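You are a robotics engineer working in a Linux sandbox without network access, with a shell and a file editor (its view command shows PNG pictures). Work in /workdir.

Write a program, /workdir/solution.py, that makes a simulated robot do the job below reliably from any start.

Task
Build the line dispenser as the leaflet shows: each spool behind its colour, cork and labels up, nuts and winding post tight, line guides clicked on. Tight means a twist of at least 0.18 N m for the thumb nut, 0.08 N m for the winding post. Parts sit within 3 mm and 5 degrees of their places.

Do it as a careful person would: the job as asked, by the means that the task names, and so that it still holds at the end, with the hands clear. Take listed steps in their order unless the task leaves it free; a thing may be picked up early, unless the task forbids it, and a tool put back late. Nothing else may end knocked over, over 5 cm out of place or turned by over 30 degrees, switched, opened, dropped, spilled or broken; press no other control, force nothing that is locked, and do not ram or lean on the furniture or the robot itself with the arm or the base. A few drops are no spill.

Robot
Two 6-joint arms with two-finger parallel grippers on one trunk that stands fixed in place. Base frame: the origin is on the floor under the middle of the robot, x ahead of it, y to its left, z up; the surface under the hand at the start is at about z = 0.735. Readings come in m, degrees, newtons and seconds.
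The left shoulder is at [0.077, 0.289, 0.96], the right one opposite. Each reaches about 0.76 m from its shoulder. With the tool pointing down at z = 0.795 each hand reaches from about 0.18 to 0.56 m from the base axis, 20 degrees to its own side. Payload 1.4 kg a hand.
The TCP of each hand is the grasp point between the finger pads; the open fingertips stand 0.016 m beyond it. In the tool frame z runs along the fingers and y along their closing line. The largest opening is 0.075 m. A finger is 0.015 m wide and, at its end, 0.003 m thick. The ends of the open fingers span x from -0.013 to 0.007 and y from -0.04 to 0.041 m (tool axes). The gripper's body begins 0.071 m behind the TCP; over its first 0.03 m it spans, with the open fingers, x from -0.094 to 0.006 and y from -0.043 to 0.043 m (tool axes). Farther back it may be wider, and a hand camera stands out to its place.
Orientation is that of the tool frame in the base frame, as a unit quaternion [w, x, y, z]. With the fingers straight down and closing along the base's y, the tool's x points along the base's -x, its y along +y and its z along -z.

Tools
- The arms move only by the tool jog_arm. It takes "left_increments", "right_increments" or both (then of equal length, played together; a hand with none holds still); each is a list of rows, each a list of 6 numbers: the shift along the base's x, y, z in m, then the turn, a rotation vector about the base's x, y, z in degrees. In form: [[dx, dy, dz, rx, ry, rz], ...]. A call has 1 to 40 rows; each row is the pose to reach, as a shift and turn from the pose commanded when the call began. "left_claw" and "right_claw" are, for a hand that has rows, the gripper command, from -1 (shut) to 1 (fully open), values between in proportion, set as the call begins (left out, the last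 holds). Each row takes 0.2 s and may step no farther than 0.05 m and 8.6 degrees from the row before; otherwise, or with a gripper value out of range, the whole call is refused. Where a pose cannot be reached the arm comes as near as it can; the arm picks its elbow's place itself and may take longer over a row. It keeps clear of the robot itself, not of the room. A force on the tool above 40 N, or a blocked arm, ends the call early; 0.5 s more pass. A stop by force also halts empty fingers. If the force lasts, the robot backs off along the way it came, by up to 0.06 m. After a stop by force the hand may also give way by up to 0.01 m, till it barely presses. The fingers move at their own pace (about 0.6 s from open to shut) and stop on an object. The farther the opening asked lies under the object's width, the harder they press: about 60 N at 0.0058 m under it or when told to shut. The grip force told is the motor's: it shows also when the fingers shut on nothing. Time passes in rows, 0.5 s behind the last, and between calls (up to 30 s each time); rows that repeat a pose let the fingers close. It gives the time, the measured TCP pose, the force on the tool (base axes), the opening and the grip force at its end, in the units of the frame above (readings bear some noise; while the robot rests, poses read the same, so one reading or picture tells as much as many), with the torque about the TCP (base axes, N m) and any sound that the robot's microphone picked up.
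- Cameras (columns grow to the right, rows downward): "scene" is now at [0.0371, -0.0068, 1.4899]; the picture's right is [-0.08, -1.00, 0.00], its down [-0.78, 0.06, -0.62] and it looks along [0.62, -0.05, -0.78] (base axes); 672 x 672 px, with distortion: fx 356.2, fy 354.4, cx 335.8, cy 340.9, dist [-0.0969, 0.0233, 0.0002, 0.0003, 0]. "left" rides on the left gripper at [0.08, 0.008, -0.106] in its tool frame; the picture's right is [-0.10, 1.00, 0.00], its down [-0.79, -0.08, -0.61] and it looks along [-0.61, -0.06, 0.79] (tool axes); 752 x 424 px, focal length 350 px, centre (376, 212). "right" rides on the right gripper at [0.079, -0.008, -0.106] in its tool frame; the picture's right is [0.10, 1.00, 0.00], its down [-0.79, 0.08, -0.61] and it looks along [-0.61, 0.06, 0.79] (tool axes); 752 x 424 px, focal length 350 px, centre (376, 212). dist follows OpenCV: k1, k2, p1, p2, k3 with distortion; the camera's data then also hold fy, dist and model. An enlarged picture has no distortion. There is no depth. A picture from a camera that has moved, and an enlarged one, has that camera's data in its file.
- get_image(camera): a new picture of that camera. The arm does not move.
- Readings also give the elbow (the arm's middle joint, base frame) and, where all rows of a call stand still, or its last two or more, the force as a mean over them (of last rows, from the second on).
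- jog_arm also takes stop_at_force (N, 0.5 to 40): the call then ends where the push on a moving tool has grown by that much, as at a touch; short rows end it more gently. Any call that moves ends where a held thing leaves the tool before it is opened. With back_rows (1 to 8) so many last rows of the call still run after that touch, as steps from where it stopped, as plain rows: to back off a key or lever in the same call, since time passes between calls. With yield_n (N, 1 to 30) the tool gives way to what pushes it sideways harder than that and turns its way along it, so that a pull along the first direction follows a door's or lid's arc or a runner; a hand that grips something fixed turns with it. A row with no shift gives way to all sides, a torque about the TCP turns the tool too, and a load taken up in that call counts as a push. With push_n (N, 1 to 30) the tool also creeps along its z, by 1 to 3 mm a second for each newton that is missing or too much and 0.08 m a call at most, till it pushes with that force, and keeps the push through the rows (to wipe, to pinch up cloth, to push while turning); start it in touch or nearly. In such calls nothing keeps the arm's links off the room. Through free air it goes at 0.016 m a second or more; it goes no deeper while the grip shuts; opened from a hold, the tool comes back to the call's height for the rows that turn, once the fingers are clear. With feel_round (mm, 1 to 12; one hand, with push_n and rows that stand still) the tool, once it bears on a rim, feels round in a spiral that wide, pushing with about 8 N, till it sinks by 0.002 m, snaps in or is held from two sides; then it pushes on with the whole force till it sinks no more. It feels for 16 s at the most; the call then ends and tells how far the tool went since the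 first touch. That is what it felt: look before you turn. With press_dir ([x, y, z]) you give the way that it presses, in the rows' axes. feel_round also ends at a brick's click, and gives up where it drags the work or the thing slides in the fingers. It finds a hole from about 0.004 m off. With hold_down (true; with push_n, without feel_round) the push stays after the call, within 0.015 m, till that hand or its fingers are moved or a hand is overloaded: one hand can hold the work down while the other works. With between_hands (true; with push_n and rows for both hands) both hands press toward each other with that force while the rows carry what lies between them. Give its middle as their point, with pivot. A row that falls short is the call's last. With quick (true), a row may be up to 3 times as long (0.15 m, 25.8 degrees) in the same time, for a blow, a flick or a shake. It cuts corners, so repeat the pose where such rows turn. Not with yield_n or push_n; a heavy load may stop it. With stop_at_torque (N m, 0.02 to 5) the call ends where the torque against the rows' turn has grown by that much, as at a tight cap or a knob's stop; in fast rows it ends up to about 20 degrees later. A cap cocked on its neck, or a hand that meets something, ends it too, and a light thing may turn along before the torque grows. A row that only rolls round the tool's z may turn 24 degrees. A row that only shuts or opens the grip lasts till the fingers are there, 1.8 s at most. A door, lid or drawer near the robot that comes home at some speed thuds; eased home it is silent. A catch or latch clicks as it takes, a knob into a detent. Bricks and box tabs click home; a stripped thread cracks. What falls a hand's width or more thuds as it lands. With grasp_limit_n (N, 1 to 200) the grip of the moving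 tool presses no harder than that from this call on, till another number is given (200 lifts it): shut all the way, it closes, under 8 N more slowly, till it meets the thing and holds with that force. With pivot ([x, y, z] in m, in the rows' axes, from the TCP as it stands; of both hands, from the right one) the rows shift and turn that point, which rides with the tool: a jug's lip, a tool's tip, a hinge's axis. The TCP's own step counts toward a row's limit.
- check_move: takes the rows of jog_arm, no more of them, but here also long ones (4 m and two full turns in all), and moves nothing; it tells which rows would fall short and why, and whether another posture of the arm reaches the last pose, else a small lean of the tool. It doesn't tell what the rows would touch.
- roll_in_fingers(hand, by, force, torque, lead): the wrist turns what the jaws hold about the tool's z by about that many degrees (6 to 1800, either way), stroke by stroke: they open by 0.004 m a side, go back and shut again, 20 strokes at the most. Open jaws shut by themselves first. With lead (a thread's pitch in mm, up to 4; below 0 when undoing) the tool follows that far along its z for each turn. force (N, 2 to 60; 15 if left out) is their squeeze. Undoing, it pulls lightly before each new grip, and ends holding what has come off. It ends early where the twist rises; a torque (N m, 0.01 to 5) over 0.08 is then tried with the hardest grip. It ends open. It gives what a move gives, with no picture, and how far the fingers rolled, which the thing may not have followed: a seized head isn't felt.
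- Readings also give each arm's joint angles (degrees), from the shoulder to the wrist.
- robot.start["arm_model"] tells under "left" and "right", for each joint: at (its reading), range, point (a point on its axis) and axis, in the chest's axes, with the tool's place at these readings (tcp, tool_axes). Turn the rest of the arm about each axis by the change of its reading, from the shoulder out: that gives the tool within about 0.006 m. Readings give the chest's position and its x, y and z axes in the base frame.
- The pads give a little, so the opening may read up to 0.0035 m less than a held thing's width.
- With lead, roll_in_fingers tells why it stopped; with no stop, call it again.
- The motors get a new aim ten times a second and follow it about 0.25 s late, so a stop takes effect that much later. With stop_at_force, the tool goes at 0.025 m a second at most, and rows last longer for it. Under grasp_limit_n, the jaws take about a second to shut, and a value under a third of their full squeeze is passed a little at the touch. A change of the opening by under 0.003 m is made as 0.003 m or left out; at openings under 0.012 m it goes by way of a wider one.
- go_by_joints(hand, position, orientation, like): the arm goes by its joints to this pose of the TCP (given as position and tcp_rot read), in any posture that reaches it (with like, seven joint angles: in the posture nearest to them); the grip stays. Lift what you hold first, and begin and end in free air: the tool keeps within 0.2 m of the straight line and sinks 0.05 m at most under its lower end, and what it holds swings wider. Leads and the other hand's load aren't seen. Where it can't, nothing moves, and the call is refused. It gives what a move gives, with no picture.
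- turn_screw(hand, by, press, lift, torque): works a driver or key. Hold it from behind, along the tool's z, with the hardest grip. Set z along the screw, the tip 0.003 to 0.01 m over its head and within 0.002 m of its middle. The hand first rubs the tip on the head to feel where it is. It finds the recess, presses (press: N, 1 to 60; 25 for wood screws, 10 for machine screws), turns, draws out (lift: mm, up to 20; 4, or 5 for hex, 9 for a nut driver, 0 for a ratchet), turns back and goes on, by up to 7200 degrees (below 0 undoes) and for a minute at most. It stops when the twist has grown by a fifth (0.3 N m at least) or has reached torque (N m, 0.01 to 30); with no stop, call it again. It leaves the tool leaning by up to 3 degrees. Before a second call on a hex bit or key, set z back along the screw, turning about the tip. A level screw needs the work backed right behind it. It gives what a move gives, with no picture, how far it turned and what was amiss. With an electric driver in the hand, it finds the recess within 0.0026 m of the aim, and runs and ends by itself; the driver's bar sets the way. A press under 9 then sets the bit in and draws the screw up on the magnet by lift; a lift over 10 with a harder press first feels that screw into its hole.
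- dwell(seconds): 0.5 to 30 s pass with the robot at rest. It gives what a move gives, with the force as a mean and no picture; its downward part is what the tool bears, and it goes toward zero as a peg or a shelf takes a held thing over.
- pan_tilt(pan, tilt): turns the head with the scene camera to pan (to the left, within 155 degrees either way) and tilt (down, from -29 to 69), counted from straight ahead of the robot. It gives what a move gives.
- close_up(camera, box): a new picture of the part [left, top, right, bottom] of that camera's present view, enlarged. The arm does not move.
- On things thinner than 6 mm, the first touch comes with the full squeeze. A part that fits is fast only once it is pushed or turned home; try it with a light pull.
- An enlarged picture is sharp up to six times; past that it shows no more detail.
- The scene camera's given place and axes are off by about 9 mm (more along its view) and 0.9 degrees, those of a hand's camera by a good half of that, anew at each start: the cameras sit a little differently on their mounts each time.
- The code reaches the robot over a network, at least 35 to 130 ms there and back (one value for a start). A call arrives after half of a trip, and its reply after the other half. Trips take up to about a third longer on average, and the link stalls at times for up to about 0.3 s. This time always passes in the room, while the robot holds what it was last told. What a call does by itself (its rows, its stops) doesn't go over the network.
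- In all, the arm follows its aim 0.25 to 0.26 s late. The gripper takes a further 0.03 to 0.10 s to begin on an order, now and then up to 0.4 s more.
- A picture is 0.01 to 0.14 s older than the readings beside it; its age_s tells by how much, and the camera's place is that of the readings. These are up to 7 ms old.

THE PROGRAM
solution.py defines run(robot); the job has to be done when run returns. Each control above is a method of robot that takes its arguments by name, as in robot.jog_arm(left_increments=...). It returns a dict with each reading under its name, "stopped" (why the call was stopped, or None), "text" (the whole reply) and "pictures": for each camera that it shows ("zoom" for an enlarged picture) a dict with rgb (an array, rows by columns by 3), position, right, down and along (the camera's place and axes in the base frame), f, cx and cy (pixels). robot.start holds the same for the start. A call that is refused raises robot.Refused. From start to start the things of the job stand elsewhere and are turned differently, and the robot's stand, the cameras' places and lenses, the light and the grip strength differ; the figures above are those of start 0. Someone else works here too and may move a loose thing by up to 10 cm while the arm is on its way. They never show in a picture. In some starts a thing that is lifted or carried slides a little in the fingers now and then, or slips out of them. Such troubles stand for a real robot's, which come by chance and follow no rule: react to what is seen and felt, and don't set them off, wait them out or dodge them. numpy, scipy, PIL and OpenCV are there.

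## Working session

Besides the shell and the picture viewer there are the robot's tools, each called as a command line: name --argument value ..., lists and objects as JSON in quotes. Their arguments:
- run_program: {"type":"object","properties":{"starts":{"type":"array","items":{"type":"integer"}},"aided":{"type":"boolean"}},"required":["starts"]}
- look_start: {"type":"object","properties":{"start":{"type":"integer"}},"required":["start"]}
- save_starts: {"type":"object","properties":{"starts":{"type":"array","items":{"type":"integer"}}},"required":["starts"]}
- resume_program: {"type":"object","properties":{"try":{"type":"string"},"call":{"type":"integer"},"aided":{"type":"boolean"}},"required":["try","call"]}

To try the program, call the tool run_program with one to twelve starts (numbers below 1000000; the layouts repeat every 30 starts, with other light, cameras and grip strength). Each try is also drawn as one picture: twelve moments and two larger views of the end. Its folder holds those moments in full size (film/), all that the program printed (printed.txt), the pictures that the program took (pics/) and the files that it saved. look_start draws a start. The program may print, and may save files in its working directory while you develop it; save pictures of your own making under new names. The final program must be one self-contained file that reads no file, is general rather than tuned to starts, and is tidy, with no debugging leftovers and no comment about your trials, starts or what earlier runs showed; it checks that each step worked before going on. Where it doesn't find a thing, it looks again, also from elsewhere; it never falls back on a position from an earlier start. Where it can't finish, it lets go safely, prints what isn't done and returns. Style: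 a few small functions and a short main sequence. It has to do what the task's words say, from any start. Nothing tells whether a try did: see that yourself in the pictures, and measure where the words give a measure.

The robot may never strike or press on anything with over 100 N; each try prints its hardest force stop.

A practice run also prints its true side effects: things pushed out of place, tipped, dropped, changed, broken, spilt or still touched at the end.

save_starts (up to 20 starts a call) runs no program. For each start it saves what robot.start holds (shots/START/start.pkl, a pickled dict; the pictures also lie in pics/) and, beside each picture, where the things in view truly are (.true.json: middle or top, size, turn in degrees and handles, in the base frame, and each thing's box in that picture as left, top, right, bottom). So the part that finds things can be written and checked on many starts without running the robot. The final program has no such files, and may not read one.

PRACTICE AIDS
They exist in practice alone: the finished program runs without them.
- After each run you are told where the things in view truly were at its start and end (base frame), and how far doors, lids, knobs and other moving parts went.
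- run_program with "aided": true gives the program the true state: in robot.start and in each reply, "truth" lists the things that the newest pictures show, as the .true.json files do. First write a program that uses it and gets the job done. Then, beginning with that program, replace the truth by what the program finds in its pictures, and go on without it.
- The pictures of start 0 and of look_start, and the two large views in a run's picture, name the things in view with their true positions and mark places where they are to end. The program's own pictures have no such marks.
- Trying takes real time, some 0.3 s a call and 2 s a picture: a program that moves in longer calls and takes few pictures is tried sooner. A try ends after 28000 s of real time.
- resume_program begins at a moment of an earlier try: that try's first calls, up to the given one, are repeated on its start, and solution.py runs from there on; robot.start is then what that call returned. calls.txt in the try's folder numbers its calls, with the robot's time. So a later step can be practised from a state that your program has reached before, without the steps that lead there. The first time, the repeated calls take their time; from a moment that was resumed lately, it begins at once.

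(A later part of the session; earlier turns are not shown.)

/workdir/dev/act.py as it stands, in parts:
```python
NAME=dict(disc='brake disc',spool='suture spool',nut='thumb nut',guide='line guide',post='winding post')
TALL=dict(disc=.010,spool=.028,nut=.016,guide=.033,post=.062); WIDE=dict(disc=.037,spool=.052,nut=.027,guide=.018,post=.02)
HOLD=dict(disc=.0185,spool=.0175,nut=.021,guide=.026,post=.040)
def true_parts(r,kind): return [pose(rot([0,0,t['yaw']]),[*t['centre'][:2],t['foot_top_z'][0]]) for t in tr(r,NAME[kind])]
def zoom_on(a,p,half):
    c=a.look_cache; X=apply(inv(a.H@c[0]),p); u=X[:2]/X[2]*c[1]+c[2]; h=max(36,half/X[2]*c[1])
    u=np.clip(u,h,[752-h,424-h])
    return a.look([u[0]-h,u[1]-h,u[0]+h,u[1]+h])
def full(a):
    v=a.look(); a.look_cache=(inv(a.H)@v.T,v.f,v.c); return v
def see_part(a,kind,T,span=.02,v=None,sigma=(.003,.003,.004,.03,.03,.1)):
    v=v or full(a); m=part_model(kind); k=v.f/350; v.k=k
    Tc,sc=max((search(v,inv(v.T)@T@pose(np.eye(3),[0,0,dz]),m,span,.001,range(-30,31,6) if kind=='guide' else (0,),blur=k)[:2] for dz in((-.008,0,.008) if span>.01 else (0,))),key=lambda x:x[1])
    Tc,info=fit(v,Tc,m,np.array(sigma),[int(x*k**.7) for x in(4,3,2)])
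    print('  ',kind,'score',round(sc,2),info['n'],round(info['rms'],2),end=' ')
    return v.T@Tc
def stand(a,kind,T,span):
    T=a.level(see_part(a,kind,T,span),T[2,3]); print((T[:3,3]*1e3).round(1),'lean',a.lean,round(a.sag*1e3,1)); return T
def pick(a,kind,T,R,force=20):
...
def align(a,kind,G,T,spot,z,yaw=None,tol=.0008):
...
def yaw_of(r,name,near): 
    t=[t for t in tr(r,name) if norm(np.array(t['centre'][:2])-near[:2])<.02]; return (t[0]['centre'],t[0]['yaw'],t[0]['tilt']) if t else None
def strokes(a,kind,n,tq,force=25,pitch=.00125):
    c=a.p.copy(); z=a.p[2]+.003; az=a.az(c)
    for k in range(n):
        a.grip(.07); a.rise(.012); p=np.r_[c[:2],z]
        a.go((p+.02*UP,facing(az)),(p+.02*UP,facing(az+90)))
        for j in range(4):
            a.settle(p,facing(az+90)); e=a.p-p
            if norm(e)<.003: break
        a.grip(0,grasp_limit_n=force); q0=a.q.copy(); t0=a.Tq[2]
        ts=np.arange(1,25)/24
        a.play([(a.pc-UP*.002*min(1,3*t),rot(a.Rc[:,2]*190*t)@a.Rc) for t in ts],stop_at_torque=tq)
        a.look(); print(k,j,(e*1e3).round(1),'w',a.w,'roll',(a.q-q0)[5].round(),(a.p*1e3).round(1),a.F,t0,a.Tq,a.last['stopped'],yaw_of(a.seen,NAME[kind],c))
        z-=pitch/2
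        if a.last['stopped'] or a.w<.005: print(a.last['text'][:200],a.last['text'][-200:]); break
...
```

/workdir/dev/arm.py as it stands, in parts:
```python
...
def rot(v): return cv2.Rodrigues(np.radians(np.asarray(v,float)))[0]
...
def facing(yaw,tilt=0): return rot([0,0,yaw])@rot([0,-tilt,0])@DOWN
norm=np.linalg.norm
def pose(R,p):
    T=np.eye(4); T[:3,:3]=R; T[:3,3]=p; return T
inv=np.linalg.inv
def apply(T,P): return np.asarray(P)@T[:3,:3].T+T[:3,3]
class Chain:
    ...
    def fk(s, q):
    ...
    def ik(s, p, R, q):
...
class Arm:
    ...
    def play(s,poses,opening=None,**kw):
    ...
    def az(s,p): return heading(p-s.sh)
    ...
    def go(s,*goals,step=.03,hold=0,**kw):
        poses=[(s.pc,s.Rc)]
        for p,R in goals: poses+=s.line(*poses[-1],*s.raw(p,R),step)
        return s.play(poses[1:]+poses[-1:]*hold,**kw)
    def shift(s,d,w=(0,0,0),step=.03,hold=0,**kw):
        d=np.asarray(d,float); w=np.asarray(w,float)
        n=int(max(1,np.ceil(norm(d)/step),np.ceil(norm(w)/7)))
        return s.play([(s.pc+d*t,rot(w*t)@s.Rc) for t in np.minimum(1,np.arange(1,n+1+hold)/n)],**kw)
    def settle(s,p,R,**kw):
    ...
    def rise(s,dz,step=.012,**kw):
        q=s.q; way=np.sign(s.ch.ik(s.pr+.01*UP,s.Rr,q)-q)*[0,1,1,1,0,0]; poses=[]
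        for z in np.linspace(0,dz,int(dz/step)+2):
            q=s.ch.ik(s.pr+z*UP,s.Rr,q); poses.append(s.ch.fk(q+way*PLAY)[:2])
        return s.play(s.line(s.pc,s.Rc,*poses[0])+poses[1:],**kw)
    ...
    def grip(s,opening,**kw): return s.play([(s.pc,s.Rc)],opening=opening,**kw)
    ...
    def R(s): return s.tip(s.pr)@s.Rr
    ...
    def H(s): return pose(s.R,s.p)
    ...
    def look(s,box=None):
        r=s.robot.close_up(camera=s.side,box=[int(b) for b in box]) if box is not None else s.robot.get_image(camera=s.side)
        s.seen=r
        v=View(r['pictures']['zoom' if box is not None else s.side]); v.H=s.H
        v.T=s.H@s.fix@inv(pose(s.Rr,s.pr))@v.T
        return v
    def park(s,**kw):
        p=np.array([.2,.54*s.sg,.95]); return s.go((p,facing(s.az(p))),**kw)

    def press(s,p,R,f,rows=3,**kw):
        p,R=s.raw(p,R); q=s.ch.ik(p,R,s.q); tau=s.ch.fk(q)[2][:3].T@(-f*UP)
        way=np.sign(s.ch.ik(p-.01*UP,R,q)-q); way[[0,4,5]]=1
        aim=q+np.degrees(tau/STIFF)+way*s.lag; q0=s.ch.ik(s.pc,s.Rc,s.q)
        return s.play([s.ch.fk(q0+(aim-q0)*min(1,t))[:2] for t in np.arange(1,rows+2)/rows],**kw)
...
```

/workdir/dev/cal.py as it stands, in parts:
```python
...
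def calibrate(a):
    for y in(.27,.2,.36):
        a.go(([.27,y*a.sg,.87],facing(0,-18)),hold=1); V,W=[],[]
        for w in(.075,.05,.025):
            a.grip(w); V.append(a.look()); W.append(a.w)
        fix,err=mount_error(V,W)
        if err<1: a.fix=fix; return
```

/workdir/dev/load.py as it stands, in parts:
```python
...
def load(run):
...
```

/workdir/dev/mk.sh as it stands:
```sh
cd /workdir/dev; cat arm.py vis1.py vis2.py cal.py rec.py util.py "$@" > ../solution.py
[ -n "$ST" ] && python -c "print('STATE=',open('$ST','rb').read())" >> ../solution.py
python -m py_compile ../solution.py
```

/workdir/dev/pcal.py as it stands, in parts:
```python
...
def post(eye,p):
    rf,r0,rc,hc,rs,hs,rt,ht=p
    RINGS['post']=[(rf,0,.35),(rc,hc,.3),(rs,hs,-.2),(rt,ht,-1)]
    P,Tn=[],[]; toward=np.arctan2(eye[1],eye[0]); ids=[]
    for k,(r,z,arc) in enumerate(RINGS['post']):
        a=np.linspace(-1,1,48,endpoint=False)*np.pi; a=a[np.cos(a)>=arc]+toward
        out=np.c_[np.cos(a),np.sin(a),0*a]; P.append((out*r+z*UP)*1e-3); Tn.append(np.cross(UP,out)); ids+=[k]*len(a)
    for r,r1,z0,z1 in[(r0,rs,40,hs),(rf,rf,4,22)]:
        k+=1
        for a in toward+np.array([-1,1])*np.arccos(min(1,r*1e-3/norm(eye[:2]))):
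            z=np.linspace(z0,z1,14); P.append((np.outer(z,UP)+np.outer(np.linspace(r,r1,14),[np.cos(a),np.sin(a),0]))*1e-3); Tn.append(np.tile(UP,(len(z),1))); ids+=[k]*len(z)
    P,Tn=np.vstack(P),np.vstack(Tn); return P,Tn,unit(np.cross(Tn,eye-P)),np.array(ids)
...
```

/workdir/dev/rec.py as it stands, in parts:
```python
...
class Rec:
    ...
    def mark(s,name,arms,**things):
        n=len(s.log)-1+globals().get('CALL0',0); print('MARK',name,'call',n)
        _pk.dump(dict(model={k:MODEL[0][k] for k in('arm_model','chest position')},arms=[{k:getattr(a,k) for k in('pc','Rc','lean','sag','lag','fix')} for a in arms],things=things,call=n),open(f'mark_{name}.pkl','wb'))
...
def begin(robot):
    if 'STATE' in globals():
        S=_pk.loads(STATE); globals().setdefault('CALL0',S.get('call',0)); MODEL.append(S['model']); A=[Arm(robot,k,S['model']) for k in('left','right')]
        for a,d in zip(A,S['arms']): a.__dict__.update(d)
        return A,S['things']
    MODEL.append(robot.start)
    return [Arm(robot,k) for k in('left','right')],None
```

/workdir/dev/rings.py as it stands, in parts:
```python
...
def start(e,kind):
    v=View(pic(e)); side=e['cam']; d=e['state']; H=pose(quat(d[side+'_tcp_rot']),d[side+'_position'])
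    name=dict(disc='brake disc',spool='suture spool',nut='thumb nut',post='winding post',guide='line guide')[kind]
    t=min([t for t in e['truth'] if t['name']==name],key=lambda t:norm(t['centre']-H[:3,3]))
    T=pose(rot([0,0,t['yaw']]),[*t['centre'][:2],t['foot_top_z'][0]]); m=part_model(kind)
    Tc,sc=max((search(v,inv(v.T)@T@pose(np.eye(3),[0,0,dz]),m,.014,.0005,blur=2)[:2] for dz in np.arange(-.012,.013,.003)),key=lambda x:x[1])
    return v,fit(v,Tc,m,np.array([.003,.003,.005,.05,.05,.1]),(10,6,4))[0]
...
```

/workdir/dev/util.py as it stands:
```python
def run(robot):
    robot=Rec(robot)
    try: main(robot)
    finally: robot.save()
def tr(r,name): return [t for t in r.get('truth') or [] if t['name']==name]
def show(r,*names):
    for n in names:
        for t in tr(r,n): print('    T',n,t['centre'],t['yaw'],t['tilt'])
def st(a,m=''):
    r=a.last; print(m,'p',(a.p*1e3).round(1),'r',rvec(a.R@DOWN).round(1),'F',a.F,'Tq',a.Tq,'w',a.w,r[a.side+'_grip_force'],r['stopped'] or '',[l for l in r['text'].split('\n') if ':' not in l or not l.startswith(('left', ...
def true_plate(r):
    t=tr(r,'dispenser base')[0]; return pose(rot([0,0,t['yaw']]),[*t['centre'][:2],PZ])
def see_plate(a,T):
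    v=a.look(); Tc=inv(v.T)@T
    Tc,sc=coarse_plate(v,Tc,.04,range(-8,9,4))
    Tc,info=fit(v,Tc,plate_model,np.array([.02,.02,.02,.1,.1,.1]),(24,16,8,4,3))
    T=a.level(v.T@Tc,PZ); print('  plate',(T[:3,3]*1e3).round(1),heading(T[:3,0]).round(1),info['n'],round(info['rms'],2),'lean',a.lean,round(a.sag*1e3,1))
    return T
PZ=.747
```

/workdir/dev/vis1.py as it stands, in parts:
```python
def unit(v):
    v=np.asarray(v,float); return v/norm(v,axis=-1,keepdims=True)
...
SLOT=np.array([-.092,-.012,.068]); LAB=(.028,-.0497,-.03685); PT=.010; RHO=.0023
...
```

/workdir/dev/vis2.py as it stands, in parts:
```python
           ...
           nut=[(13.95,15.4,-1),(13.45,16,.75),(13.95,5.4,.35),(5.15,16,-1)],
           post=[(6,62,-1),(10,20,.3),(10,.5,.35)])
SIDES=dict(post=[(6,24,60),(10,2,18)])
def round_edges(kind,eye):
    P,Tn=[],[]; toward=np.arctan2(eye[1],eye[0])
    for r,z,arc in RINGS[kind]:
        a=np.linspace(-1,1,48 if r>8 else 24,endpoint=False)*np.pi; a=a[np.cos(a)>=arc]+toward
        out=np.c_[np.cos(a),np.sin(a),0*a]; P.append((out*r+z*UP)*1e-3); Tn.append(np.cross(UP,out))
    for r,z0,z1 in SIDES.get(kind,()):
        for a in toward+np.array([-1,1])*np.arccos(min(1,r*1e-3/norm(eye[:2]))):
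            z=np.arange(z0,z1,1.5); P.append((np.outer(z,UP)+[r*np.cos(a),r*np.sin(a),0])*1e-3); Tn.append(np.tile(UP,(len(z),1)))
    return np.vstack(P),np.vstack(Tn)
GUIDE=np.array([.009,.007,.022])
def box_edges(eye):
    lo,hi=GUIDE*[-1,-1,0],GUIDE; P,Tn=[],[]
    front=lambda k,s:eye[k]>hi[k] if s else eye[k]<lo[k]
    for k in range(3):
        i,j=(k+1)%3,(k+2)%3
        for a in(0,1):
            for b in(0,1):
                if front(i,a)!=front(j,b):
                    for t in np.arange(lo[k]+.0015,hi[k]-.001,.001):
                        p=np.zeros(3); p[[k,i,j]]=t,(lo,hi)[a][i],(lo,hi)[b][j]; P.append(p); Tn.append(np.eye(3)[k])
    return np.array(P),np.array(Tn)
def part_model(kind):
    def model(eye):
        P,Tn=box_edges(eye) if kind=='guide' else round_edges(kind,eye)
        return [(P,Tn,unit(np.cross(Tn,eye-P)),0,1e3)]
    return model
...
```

View /workdir/pics/a.png

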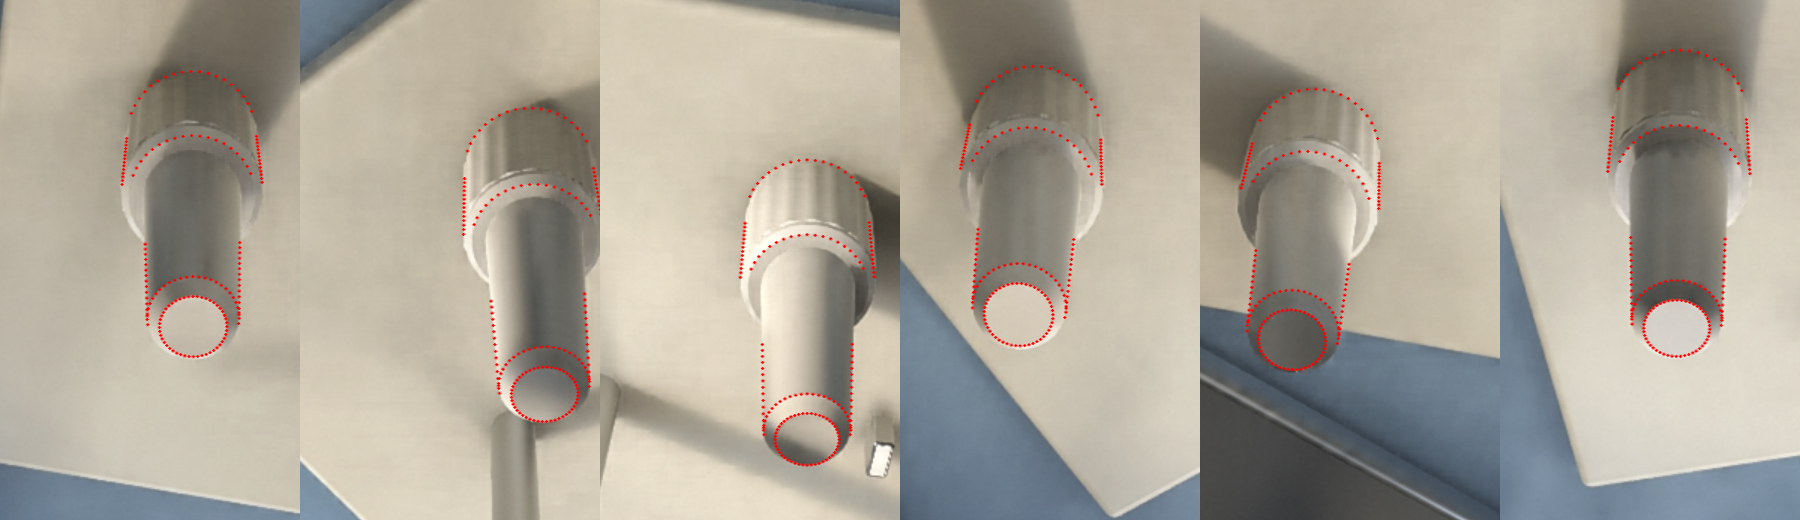

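```bash
cd /workdir/dev; python - <<'E'
s=open('vis2.py').read()
s=s.replace("post=[(6,62,-1),(10,20,.3),(10,.5,.35)])","post=[(4.01,61.9,-1),(5.52,59.84,-.2),(8.95,23.75,.3),(10.09,0,.35)])")
s=s.replace("SIDES=dict(post=[(6,24,60),(10,2,18)])","SIDES=dict(post=[(6.25,5.52,40,59.8),(10.09,10.09,4,22)])")
s=s.replace("for r,z0,z1 in SIDES","for r,r1,z0,z1 in SIDES")
s=s.replace("z=np.arange(z0,z1,1.5); P.append((np.outer(z,UP)+[r*np.cos(a),r*np.sin(a),0])*1e-3)","z=np.linspace(z0,z1,14); P.append((np.outer(z,UP)+np.outer(np.linspace(r,r1,14),[np.cos(a),np.sin(a),0]))*1e-3)")
i=s.index("GUIDE="); j=s.index("def part_model")
s=s[:i]+'''def box_edges(eye):
    r=.00113; hi=np.array([.00897,.007,.0223])-r; lo=np.r_[-hi[:2],r]; P,Tn=[],[]
    front=lambda k,s:eye[k]>hi[k] if s else eye[k]<lo[k]
    for k in range(3):
        i,j=(k+1)%3,(k+2)%3
        for a in(0,1):
            for b in(0,1):
                if front(i,a)!=front(j,b):
                    p=np.zeros((16,3)); p[:,k]=np.linspace(lo[k],hi[k],16); p[:,[i,j]]=(lo,hi)[a][i],(lo,hi)[b][j]
                    n=unit(np.cross(np.eye(3)[k],eye-p[0])); n*=np.sign(n@(p[0]-(lo+hi)/2))
                    P.append(p+r*n); Tn.append(np.tile(np.eye(3)[k],(16,1)))
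    return np.vstack(P),np.vstack(Tn)
'''+s[j:]
open('vis2.py','w').write(s)
s=open('act.py').read()
s=s.replace("post=.040","post=.050").replace("a.grip(.07); a.rise(.012); p=","a.grip(.05 if kind=='post' else .07); a.rise(.012); p=")
open('act.py','w').write(s)
E
cat > e18.py <<'E'
def main(robot):
    (L,R),W=begin(robot); T=W['T']; a=R; kind='post'
    Tp=pose(np.eye(3),apply(T,[.1086,-.0037,0]))
    G=pick(a,kind,Tp,facing(a.az(Tp[:3,3])),30); a.rise(.02)
    G,T,h=align(a,kind,G,T,[.1204,-.036],.011)
    robot.mark('post2',(L,R),T=T,G=G,h=h)
    p,Rt=a.p.copy(),a.R.copy()
    a.shift([0,0,-h-.003],step=.003,hold=1)
    for f in(0,3,6):
        if f: a.press(np.r_[p[:2],a.p[2]],Rt,f)
        st(a,f); zz=apply(inv(T),(a.H@G)[:3,3])*1e3; full(a); t=yaw_of(a.seen,NAME[kind],a.p); print(zz,t)
    zoom_on(a,(a.H@G)[:3,3]+.03*UP,.045)
    a.play([(a.pc,rot(a.Rc[:,2]*95*t)@a.Rc) for t in np.arange(1,15)/14],stop_at_torque=.15)
    st(a,'turn'); zz=apply(inv(T),(a.H@G)[:3,3])*1e3; full(a); t=yaw_of(a.seen,NAME[kind],a.p); print(zz,t)
    robot.mark('started',(L,R),T=T,G=G)
    if t[0][2]<.788: 
        a.press(a.p,a.R,0); strokes(a,kind,20,.18,pitch=.001)
        robot.mark('tight',(L,R),T=T,G=G)
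        for i in range(5):
            a.play([(a.pc,rot(a.Rc[:,2]*1.)@a.Rc)]*3); a.look(); print(i,a.q[5].round(1),a.Tq,a.F,yaw_of(a.seen,NAME[kind],a.p))
            if a.Tq[2]>.22: break
E
ST=../runs/020_start9/mark_on.pkl sh mk.sh act.py e18.py
```

```text
(no output)
```

resume_program --try "020_start9" --call 490 --aided true

```text
start 9: the program ran to its end; ended at 818 s after 87 calls; force stops 0; side effects: disp post is still touched; picture: runs/021_start9/film.png
truly, at the start (base frame, m): dispenser base middle [0.497, 0.045, 0.769], turned -88.0 degrees; brake disc middle [0.627, -0.074, 0.74], turned -98.0 degrees; suture spool middle [0.54, 0.329, 0.749], turned -106.0 degrees; brake disc middle [0.547, 0.414, 0.74], turned 177.0 degrees; suture spool middle [0.583, 0.241, 0.749], turned -64.0 degrees; brake disc middle [0.665, 0.056, 0.74], turned -173.0 degrees; suture spool middle [0.41, 0.252, 0.749], turned -52.0 degrees; thumb nut middle [0.496, -0.213, 0.747], turned 3.0 degrees; line guide middle [0.406, -0.217, 0.755], turned -79.0 degrees; thumb nut middle [0.499, -0.283, 0.747], turned 3.0 degrees; line guide middle [0.408, -0.269, 0.755], turned -99.0 degrees; thumb nut middle [0.502, -0.353, 0.747], turned 3.0 degrees; line guide middle [0.411, -0.321, 0.755], turned -82.0 degrees; winding post middle [0.418, -0.372, 0.77], turned 3.0 degrees; fittings tray middle [0.449, -0.29, 0.74], turned -87.0 degrees
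truly, at the end (base frame, m): dispenser base middle [0.307, -0.035, 0.769], turned -63.0 degrees; brake disc middle [0.627, -0.074, 0.74], turned -98.0 degrees; suture spool middle [0.54, 0.329, 0.749], turned -106.0 degrees; brake disc middle [0.327, -0.012, 0.752], turned 118.0 degrees; suture spool middle [0.583, 0.241, 0.749], turned -64.0 degrees; brake disc middle [0.665, 0.056, 0.74], turned -173.0 degrees; suture spool middle [0.327, -0.012, 0.771], turned -92.0 degrees; thumb nut middle [0.493, -0.216, 0.747], turned 4.0 degrees; line guide middle [0.403, -0.222, 0.755], turned -78.0 degrees; thumb nut middle [0.327, -0.012, 0.793], turned 29.0 degrees; line guide middle [0.298, -0.063, 0.756], turned 142.0 degrees; thumb nut middle [0.503, -0.355, 0.747], turned 4.0 degrees; line guide middle [0.411, -0.325, 0.755], turned -81.0 degrees; winding post middle [0.328, -0.159, 0.778], turned 56.0 degrees; fittings tray middle [0.448, -0.294, 0.74], turned -86.0 degrees
8] ([0.329, -0.16, 0.788], 56.0, 0)
3 p [ 326.8 -156.5  797. ] r [-0.7  1.1 34.1] F [-0.5  0.1  1.4] Tq [ 0.    0.06 -0.02] w 0.012 30.1  ['stops so far: 1']
[120.57 -37.42   4.59] ([0.328, -0.159, 0.782], 56.0, 0)
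6 p [ 326.9 -155.8  795.5] r [-0.7  1.  34.2] F [-0.3 -0.5  8.5] Tq [-0.03  0.04 -0.04] w 0.012 30.3  ['stops so far: 1']
[120.01 -36.93   3.09] ([0.328, -0.159, 0.781], 56.0, 0)
turn p [ 328.  -157.3  793.7] r [ -1.2   0.1 -57.3] F [ 1.6 -1.1 12.9] Tq [-0.11 -0.13  0.07] w 0.0122 30.7  ['stops so far: 1']
[121.35 -35.31   1.28] ([0.328, -0.159, 0.781], -36.0, 0)
MARK started call 524
0 0 [ 1.  -1.7 -0.9] w 0.0125 roll 170.0 [ 326.7 -155.3  792.8] [2.2 0.3 6.7] 0.03 [-0.03  0.02  0.05] None ([0.328, -0.159, 0.78], 139.0, 0)
1 0 [-0.7 -1.1 -1.9] w 0.0122 roll 171.0 [ 327.  -155.8  792.6] [ 1.6 -0.1  7.8] 0.03 [ 0.02 -0.03  0.04] None ([0.328, -0.159, 0.78], -50.0, 0)
2 0 [-0.1 -0.7 -0.4] w 0.012 roll 171.0 [ 326.8 -155.1  793.1] [ 2.1 -1.   7.2] 0.0 [ 0.07 -0.05  0.05] None ([0.328, -0.159, 0.779], 122.0, 0)
3 0 [ 1.5 -0.4 -0.1] w 0.0122 roll 170.0 [ 327.  -155.7  793. ] [ 2.1 -0.4  8. ] 0.02 [ 0.05 -0.11  0.05] None ([0.328, -0.159, 0.779], -65.0, 0)
4 0 [0.9 0.7 0.6] w 0.012 roll 170.0 [ 327.1 -155.7  792.8] [ 0.9 -1.1  8.5] 0.0 [ 0.03 -0.04 -0.01] None ([0.328, -0.159, 0.778], 106.0, 0)
RESYNC stopped in row 9 (right hand): the torque grew by the amount asked; the commanded pose is now the measured one []
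5 0 [-0.7  1.   0. ] w 0.0122 roll 57.0 [ 325.3 -157.9  793.5] [-0.1  1.2  0.9] 0.03 [ 0.04 -0.04 -0.18] stopped in row 9 (right hand): the torque grew by the amount asked; the commanded pose is now the measured one ([0.328, -0.159, 0.778], 56.0, 0)
time: 812.0
left_position: [0.1967, 0.5403, 0.9432]
left_tcp_rot: [0.006, -0.493, 0.87, 0.014]
left_wrist_force: [-0.7, 0.0, -0.6]
left_wrist_torque: [0.01, -0.03, -0.03]
left_width: 0.0302
left_grip_ 0.0, 0.0], [0.0, 1.0, 0.0], [0.0, 0.0, 1.0]]
head pan, tilt: [-2.0, 57.4]
stops so far: 1
stopped in row 9 (right hand): the torque grew by the amount asked; the commanded pose is now the measured one
MARK tight call 567
0 -27.0 [ 0.   -0.05 -0.08] [-1.2 -0.1  1.3] ([0.328, -0.159, 0.778], 56.0, 0)
1 -27.0 [-0.02 -0.02  0.04] [ 0.2 -0.2  0.6] ([0.328, -0.159, 0.778], 56.0, 0)
2 -26.9 [0.01 0.01 0.03] [-0.1  0.4  0.6] ([0.328, -0.159, 0.778], 56.0, 0)
3 -26.7 [0.   0.05 0.16] [-1.  -0.1 -0.4] ([0.328, -0.159, 0.778], 56.0, 0)
4 -26.4 [0.02 0.07 0.25] [-0.7 -0.6  0.9] ([0.328, -0.159, 0.778], 56.0, 0)
```

```bash
cd /workdir/runs/021_start9; head -32 printed.txt | cut -c1-200
```

```text
   post score 0.52 114 0.34 [ 353.  -131.6  747. ] lean [-2.42  0.08  0.  ] 3.2
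   post score 0.53 113 0.27 [ 351.  -130.9  747. ] lean [-2.14  0.12  0.  ] 2.8
   off [ 3.72 -1.65] [0.42 0.05 0.88]
   post score 0.54 117 0.3 [ 350.9 -131.   747. ] lean [-2.09  0.25  0.  ] 2.1
   off [ 0.38 -0.28] [-0.04  0.06  1.09]
down p [ 351.2 -130.9  796.3] r [-0.   0.2 31.2] F [ 0.2 -0.7  1.8] Tq [0.02 0.08 0.02] w 0.0475 0.0  ['stops so far: 1']
   post score 0.64 116 0.22 [ -0.38  -0.23 -48.57]
shut p [ 350.8 -131.9  794.4] r [-0.4  0.2 31.3] F [ 1.1 -0.3  1.4] Tq [ 0.02  0.04 -0.02] w 0.0122 28.8  ['stops so far: 1']
   post score 0.66 120 0.32 in hand [ 0.11  0.22 45.35] [ 0.02 -0.   -1.  ]
up p [ 351.8 -133.9  824. ] r [-0.3  0.5 32.7] F [-0.7 -0.1 -2.3] Tq [ 0.02  0.   -0.04] w 0.012 30.5  ['stops so far: 1']
    T winding post [0.353, -0.136, 0.807] 55.0 0
  plate [306.8 -34.3 747. ] -64.2 181 0.16 lean [-2.26  0.67  0.  ] -0.4
   post score 0.47 127 0.37 [ 0.84  0.45 45.38] [ 0.01 -0.01 -1.  ]
plate 152 0.09 e [ 3.38 -0.31  5.72] [ 0.21 -0.05] 65.1 [-2.19  0.59  0.  ]
plate 160 0.09 e [ 0.46 -0.65  7.68] [-0.03 -0.09] 66.3 [-2.19  0.62  0.  ]
    T winding post [0.329, -0.16, 0.796] 56.0 0
    T dispenser base [0.307, -0.035, 0.769] -63.0 0
MARK post2 call 515
0 p [ 327.4 -156.9  802.8] r [-0.7  0.8 34. ] F [0.3 0.2 5.1] Tq [-0.01  0.07  0.05] w 0.012 30.1  ['stops so far: 1']
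[121.25 -36.8   10.38] ([0.329, -0.16, 0.788], 56.0, 0)
3 p [ 326.8 -156.5  797. ] r [-0.7  1.1 34.1] F [-0.5  0.1  1.4] Tq [ 0.    0.06 -0.02] w 0.012 30.1  ['stops so far: 1']
[120.57 -37.42   4.59] ([0.328, -0.159, 0.782], 56.0, 0)
6 p [ 326.9 -155.8  795.5] r [-0.7  1.  34.2] F [-0.3 -0.5  8.5] Tq [-0.03  0.04 -0.04] w 0.012 30.3  ['stops so far: 1']
[120.01 -36.93   3.09] ([0.328, -0.159, 0.781], 56.0, 0)
turn p [ 328.  -157.3  793.7] r [ -1.2   0.1 -57.3] F [ 1.6 -1.1 12.9] Tq [-0.11 -0.13  0.07] w 0.0122 30.7  ['stops so far: 1']
[121.35 -35.31   1.28] ([0.328, -0.159, 0.781], -36.0, 0)
MARK started call 524
0 0 [ 1.  -1.7 -0.9] w 0.0125 roll 170.0 [ 326.7 -155.3  792.8] [2.2 0.3 6.7] 0.03 [-0.03  0.02  0.05] None ([0.328, -0.159, 0.78], 139.0, 0)
1 0 [-0.7 -1.1 -1.9] w 0.0122 roll 171.0 [ 327.  -155.8  792.6] [ 1.6 -0.1  7.8] 0.03 [ 0.02 -0.03  0.04] None ([0.328, -0.159, 0.78], -50.0, 0)
2 0 [-0.1 -0.7 -0.4] w 0.012 roll 171.0 [ 326.8 -155.1  793.1] [ 2.1 -1.   7.2] 0.0 [ 0.07 -0.05  0.05] None ([0.328, -0.159, 0.779], 122.0, 0)
3 0 [ 1.5 -0.4 -0.1] w 0.0122 roll 170.0 [ 327.  -155.7  793. ] [ 2.1 -0.4  8. ] 0.02 [ 0.05 -0.11  0.05] None ([0.328, -0.159, 0.779], -65.0, 0)
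4 0 [0.9 0.7 0.6] w 0.012 roll 170.0 [ 327.1 -155.7  792.8] [ 0.9 -1.1  8.5] 0.0 [ 0.03 -0.04 -0.01] None ([0.328, -0.159, 0.778], 106.0, 0)
```

```bash
cd /workdir/dev; cat > e19.py <<'E'
def main(robot):
    (L,R),W=begin(robot); T=W['T']; a=R; kind='post'
    def twist(kind,n):
        for i in range(n):
            a.play([(a.pc,rot(a.Rc[:,2]*2.)@a.Rc)]*3); a.look(); print(i,a.q[5].round(1),a.Tq[2],yaw_of(a.seen,NAME[kind],a.p)[1],[l for l in a.last['text'].split('\n') if 'heard' in l],end='; ')
        print()
    twist('post',10); a.play([(a.pr,a.Rr)]*2); a.grip(0,grasp_limit_n=60); twist('post',10)
    a.play([(a.pr,a.Rr)]*2); a.grip(.05); a.rise(.06)
    p=apply(T,[SLOT[1],.028,.059]); R=facing(a.az(p)+30); a.go((p+.04*UP,R)); T=see_plate(a,T); p=apply(T,[SLOT[1],.028,.059])
    a.settle(p,R); a.settle(p,R); a.grip(0,grasp_limit_n=25); st(a); twist('nut',14); a.play([(a.pr,a.Rr)]*2); a.grip(0,grasp_limit_n=60); twist('nut',14)
E
ST=../runs/021_start9/mark_tight.pkl sh mk.sh act.py e19.py
```

```text
(no output)
```

resume_program --try "021_start9" --call 567 --aided true

```text
start 9: the program crashed; ended at 871 s after 79 calls; force stops 0; side effects: disp nut is still touched; picture: runs/022_start9/film.png
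truly, at the start (base frame, m): dispenser base middle [0.497, 0.045, 0.769], turned -88.0 degrees; brake disc middle [0.627, -0.074, 0.74], turned -98.0 degrees; suture spool middle [0.54, 0.329, 0.749], turned -106.0 degrees; brake disc middle [0.547, 0.414, 0.74], turned 177.0 degrees; suture spool middle [0.583, 0.241, 0.749], turned -64.0 degrees; brake disc middle [0.665, 0.056, 0.74], turned -173.0 degrees; suture spool middle [0.41, 0.252, 0.749], turned -52.0 degrees; thumb nut middle [0.496, -0.213, 0.747], turned 3.0 degrees; line guide middle [0.406, -0.217, 0.755], turned -79.0 degrees; thumb nut middle [0.499, -0.283, 0.747], turned 3.0 degrees; line guide middle [0.408, -0.269, 0.755], turned -99.0 degrees; thumb nut middle [0.502, -0.353, 0.747], turned 3.0 degrees; line guide middle [0.411, -0.321, 0.755], turned -82.0 degrees; winding post middle [0.418, -0.372, 0.77], turned 3.0 degrees; fittings tray middle [0.449, -0.29, 0.74], turned -87.0 degrees
truly, at the end (base frame, m): dispenser base middle [0.307, -0.035, 0.769], turned -63.0 degrees; brake disc middle [0.627, -0.074, 0.74], turned -98.0 degrees; suture spool middle [0.54, 0.329, 0.749], turned -106.0 degrees; suture spool middle [0.583, 0.241, 0.749], turned -64.0 degrees; brake disc middle [0.665, 0.056, 0.74], turned -173.0 degrees; suture spool middle [0.327, -0.012, 0.771], turned -93.0 degrees; thumb nut middle [0.327, -0.012, 0.793], turned 26.0 degrees; line guide middle [0.299, -0.063, 0.756], turned 170.0 degrees; winding post middle [0.328, -0.159, 0.778], turned 43.0 degrees; fittings tray middle [0.448, -0.294, 0.74], turned -86.0 degrees
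0 -14.8 -0.02 43.0 []; 1 -14.6 0.15 43.0 []; 2 -13.6 0.28 43.0 []; 3 -11.9 0.24 43.0 []; 4 -9.5 0.1 43.0 []; 5 -7.6 0.11 43.0 []; 6 -5.8 0.12 43.0 []; 7 -4.4 0.15 43.0 []; 8 -2.6 0.22 43.0 []; 9 -0.8 0.26 43.0 []; 
0 9.1 0.21 43.0 []; 1 11.0 0.18 43.0 []; 2 12.9 0.2 43.0 []; 3 14.2 0.23 43.0 []; 4 15.9 0.23 43.0 []; 5 17.3 0.27 43.0 []; 6 19.1 0.3 43.0 []; 7 20.8 0.31 43.0 []; 8 22.5 0.29 43.0 []; 9 24.3 0.28 43.0 []; 
  plate [303.2 -32.8 747. ] -62.7 137 0.29 lean [-2.44  0.75  0.  ] -1.8
 p [322.7  -9.  806.7] r [-0.4 -0.5 66.5] F [ 0.2 -0.3  3.7] Tq [ 0.01  0.07 -0.06] w 0.0269 22.5  ['stops so far: 1']
0 -16.3 0.09 29.0 []; 1 -14.5 0.12 29.0 []; 2 -12.9 0.13 29.0 []; 3 -11.4 0.17 29.0 []; 4 -10.2 0.19 29.0 []; 5 -8.7 0.31 28.0 []; 6 -7.3 0.38 28.0 []; 7 -5.8 0.4 28.0 []; 8 -3.9 0.39 27.0 []; 9 -1.9 0.34 27.0 []; 10 0.3 0.27 26.0 []; 11 2.0 0.27 26.0 []; 12 4.1 0.22 26.0 []; 13 6.0 0.22 26.0 []; 
Traceback (most recent call last):
  File "solution.py", line 364, in run
    try: main(robot)
         ~~~~^^^^^^^
  File "solution.py", line 485, in main
    a.settle(p,R); a.settle(p,R); a.grip(0,grasp_limit_n=25); st(a); twist('nut',14); a.play([(a.pr,a.Rr)]*2); a.grip(0,grasp_limit_n=60); twist('nut',14)
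                                                                                      ~~~~~~^^^^^^^^^^^^^^^^^
  File "solution.py", line 66, in play
    r=s.take(s.robot.jog_arm(**kw)); s.pc,s.Rc=part[-1]; r['cmd']=(s.side,s.pc,s.Rc); s.robot.log[-1][2]['cmd']=r['cmd']
             ~~~~~~~~~~~~~~~^^^^^^
  File "solution.py", line 342, in g
    try: res=f(**kw)
             ~^^^^^^
Refused: row 1 steps farther than a row can; nothing moved
```

```bash
cd /workdir/dev; cat > r1.py <<'E'
exec(open('arm.py').read())
import pickle
S=pickle.load(open('../shots/20/start.pkl','rb'))
ch=Chain(S,'left'); sh=ch.pt[0]*[1,1,0]
# straightest elbow
for q2 in(2,10,20,30,40):
    P=ch.fk(np.array([0,60,q2,0,90,0.]))[3]; print(q2,norm(P[3]-P[1]).round(4),end='; ')
print()
def reach(t,roll,ztip,qmin):
    R=facing(0,t)@rot([0,0,roll]); best=0;q=np.array([0,60,60,0,90,roll*1.])
    for r in np.arange(.5,.8,.002):
        p=sh+[r,0,ztip]-R[:,2]*.016; q=ch.ik(p,R,q)
        if norm(ch.fk(q)[0]-p)>1e-3 or q[2]<qmin: break
        best=r;qb=q
    cam=p+R@[.08,0,-.106]; body=min((p+R@[x,y,-.071])[2] for x in(-.094,.006) for y in(-.043,.043))
    return best,cam[2],body,qb
for roll in(0,30,45,60,90):
    for t in(40,45,50,55,60,65):
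        b,c,bd,q=reach(t,roll,.745,18); print(roll,t,round(b,3),'cam',round(c-.735,3),'body',round(bd-.735,3),q.round())
E
python r1.py; python - <<'E'
import cv2
im=cv2.imread('/workdir/shots/20/pics/000_scene.png'); print(im.shape)
E
ls /workdir/runs/021_start9/film | head -20
```

```text
2 0.5137; 10 0.5161; 20 0.5156; 30 0.5112; 40 0.5029; 
0 40 0.666 cam 0.052 body 0.073 [ 0. 85. 22. 33. 90. -0.]
0 45 0.686 cam 0.04 body 0.067 [ 0. 88. 18. 29. 90. -0.]
0 50 0.702 cam 0.027 body 0.061 [ 0. 87. 24. 19. 90. -0.]
0 55 0.718 cam 0.014 body 0.055 [ 0. 89. 24. 12. 90. -0.]
0 60 0.732 cam 0.002 body 0.048 [ 0. 91. 24.  6. 90. -0.]
0 65 0.744 cam -0.011 body 0.041 [ 0. 93. 23. -1. 90. -0.]
30 40 0.67 cam 0.059 body 0.059 [  2.  85.  22.  33.  91. -28.]
30 45 0.688 cam 0.047 body 0.053 [  2.  86.  24.  25.  92. -28.]
30 50 0.706 cam 0.035 body 0.045 [  2.  88.  22.  20.  92. -29.]
30 55 0.722 cam 0.023 body 0.038 [  2.  91.  20.  14.  92. -29.]
30 60 0.734 cam 0.011 body 0.03 [  2.  91.  24.   5.  92. -29.]
30 65 0.746 cam -0.001 body 0.023 [  2.  95.  21.  -0.  92. -29.]
45 40 0.674 cam 0.067 body 0.054 [  3.  85.  25.  31.  92. -43.]
45 45 0.694 cam 0.056 body 0.047 [  3.  89.  19.  27.  92. -43.]
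45 50 0.71 cam 0.045 body 0.039 [  3.  89.  21.  20.  92. -43.]
45 55 0.724 cam 0.034 body 0.032 [  3.  90.  23.  12.  92. -43.]
45 60 0.738 cam 0.022 body 0.023 [  3.  94.  18.   7.  93. -44.]
45 65 0.748 cam 0.01 body 0.015 [  3.  96.  19.  -0.  93. -44.]
60 40 0.682 cam 0.078 body 0.051 [  4.  87.  20.  32.  92. -57.]
60 45 0.7 cam 0.068 body 0.043 [  4.  90.  18.  27.  93. -57.]
60 50 0.714 cam 0.058 body 0.035 [  4.  89.  24.  17.  93. -58.]
60 55 0.728 cam 0.047 body 0.027 [  4.  91.  24.  11.  93. -58.]
60 60 0.74 cam 0.036 body 0.019 [  4.  93.  23.   4.  93. -58.]
60 65 0.75 cam 0.025 body 0.01 [  4.  97.  20.  -1.  93. -58.]
90 40 0.698 cam 0.103 body 0.049 [  4.  89.  21.  31.  93. 273.]
90 45 0.714 cam 0.096 body 0.041 [  4.  91.  20.  25.  93. 273.]
90 50 0.728 cam 0.088 body 0.033 [  4.  93.  19.  18.  93. 273.]
90 55 0.738 cam 0.08 body 0.025 [  4.  93.  24.   8.  94. 272.]
90 60 0.748 cam 0.071 body 0.016 [  4.  96.  22.   3.  94. 272.]
90 65 0.754 cam 0.062 body 0.008 [  4.  97.  23.  -5.  94. 272.]
(672, 672, 3)
00_658s.png
01_658s.png
02_694s.png
03_694s.png
04_731s.png
05_731s.png
06_771s.png
07_771s.png
08_812s.png
09_812s.png
10_818s.png
11_818s.png
```

```bash
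cd /workdir/dev; cat > e20.py <<'E'
def rake(a,kind,T,t,roll,f):
    c=T[:3,3]; az=a.az(c); u=rot([0,0,az])[:,0]; R=facing(az,t)@rot([0,0,roll])
    tip=lambda T,h:T[:3,3]-u*(WIDE[kind]/2-.009)+UP*(TALL[kind]+h)-R[:,2]*.014
    p=tip(T,.07)-u*.12; a.go((np.r_[p[:2],.92],facing(az,20)),(p,R),opening=.02)
    a.go((tip(T,.06)-u*.05,R),hold=1); st(a); T=stand(a,kind,T,.04)
    a.go((tip(T,.035)-u*.02,R),hold=1); st(a); T=stand(a,kind,T,.02)
    for i in range(3):
        a.settle(tip(T,.012),R); T=stand(a,kind,T,.01); e=a.p-tip(T,.012); print('e',e*1e3,a.q)
        if norm(e)<.005: break
    a.grip(0,grasp_limit_n=10); p=tip(T,0)
    a.press(p,R,0); st(a); a.look(); a.press(p,R,f); st(a); a.look(); print(yaw_of(a.seen,NAME[kind],c))
    for k in range(1,9):
        a.press(p-u*.02*k,R,f,rows=3); st(a,k); a.look(); print([(x['centre'],x['tilt']) for x in tr(a.seen,NAME[kind]) if norm(np.array(x['centre'])-a.p)<.15])
    a.rise(.06); a.look()
def main(robot):
    (L,R),W=begin(robot); R.park(); L.park(); r=robot.pan_tilt(pan=0,tilt=58); r=robot.get_image(camera='scene'); a=L; calibrate(a)
    kind,T=max(((k,T) for k in('disc','spool') for T in true_parts(r,k)),key=lambda x:norm((x[1][:3,3]-a.sh)[:2])); print(kind,T[:3,3])
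    rake(a,kind,T,58 if kind=='disc' else 52,90,4)
E
sed -i 's/for dz in((-.008,0,.008) if span>.01 else (0,))/for dz in((-.016,-.008,0,.008,.016,.024) if span>.03 else (-.008,0,.008) if span>.01 else (0,))/' act.py; sh mk.sh act.py e20.py
```

```text
(no output)
```

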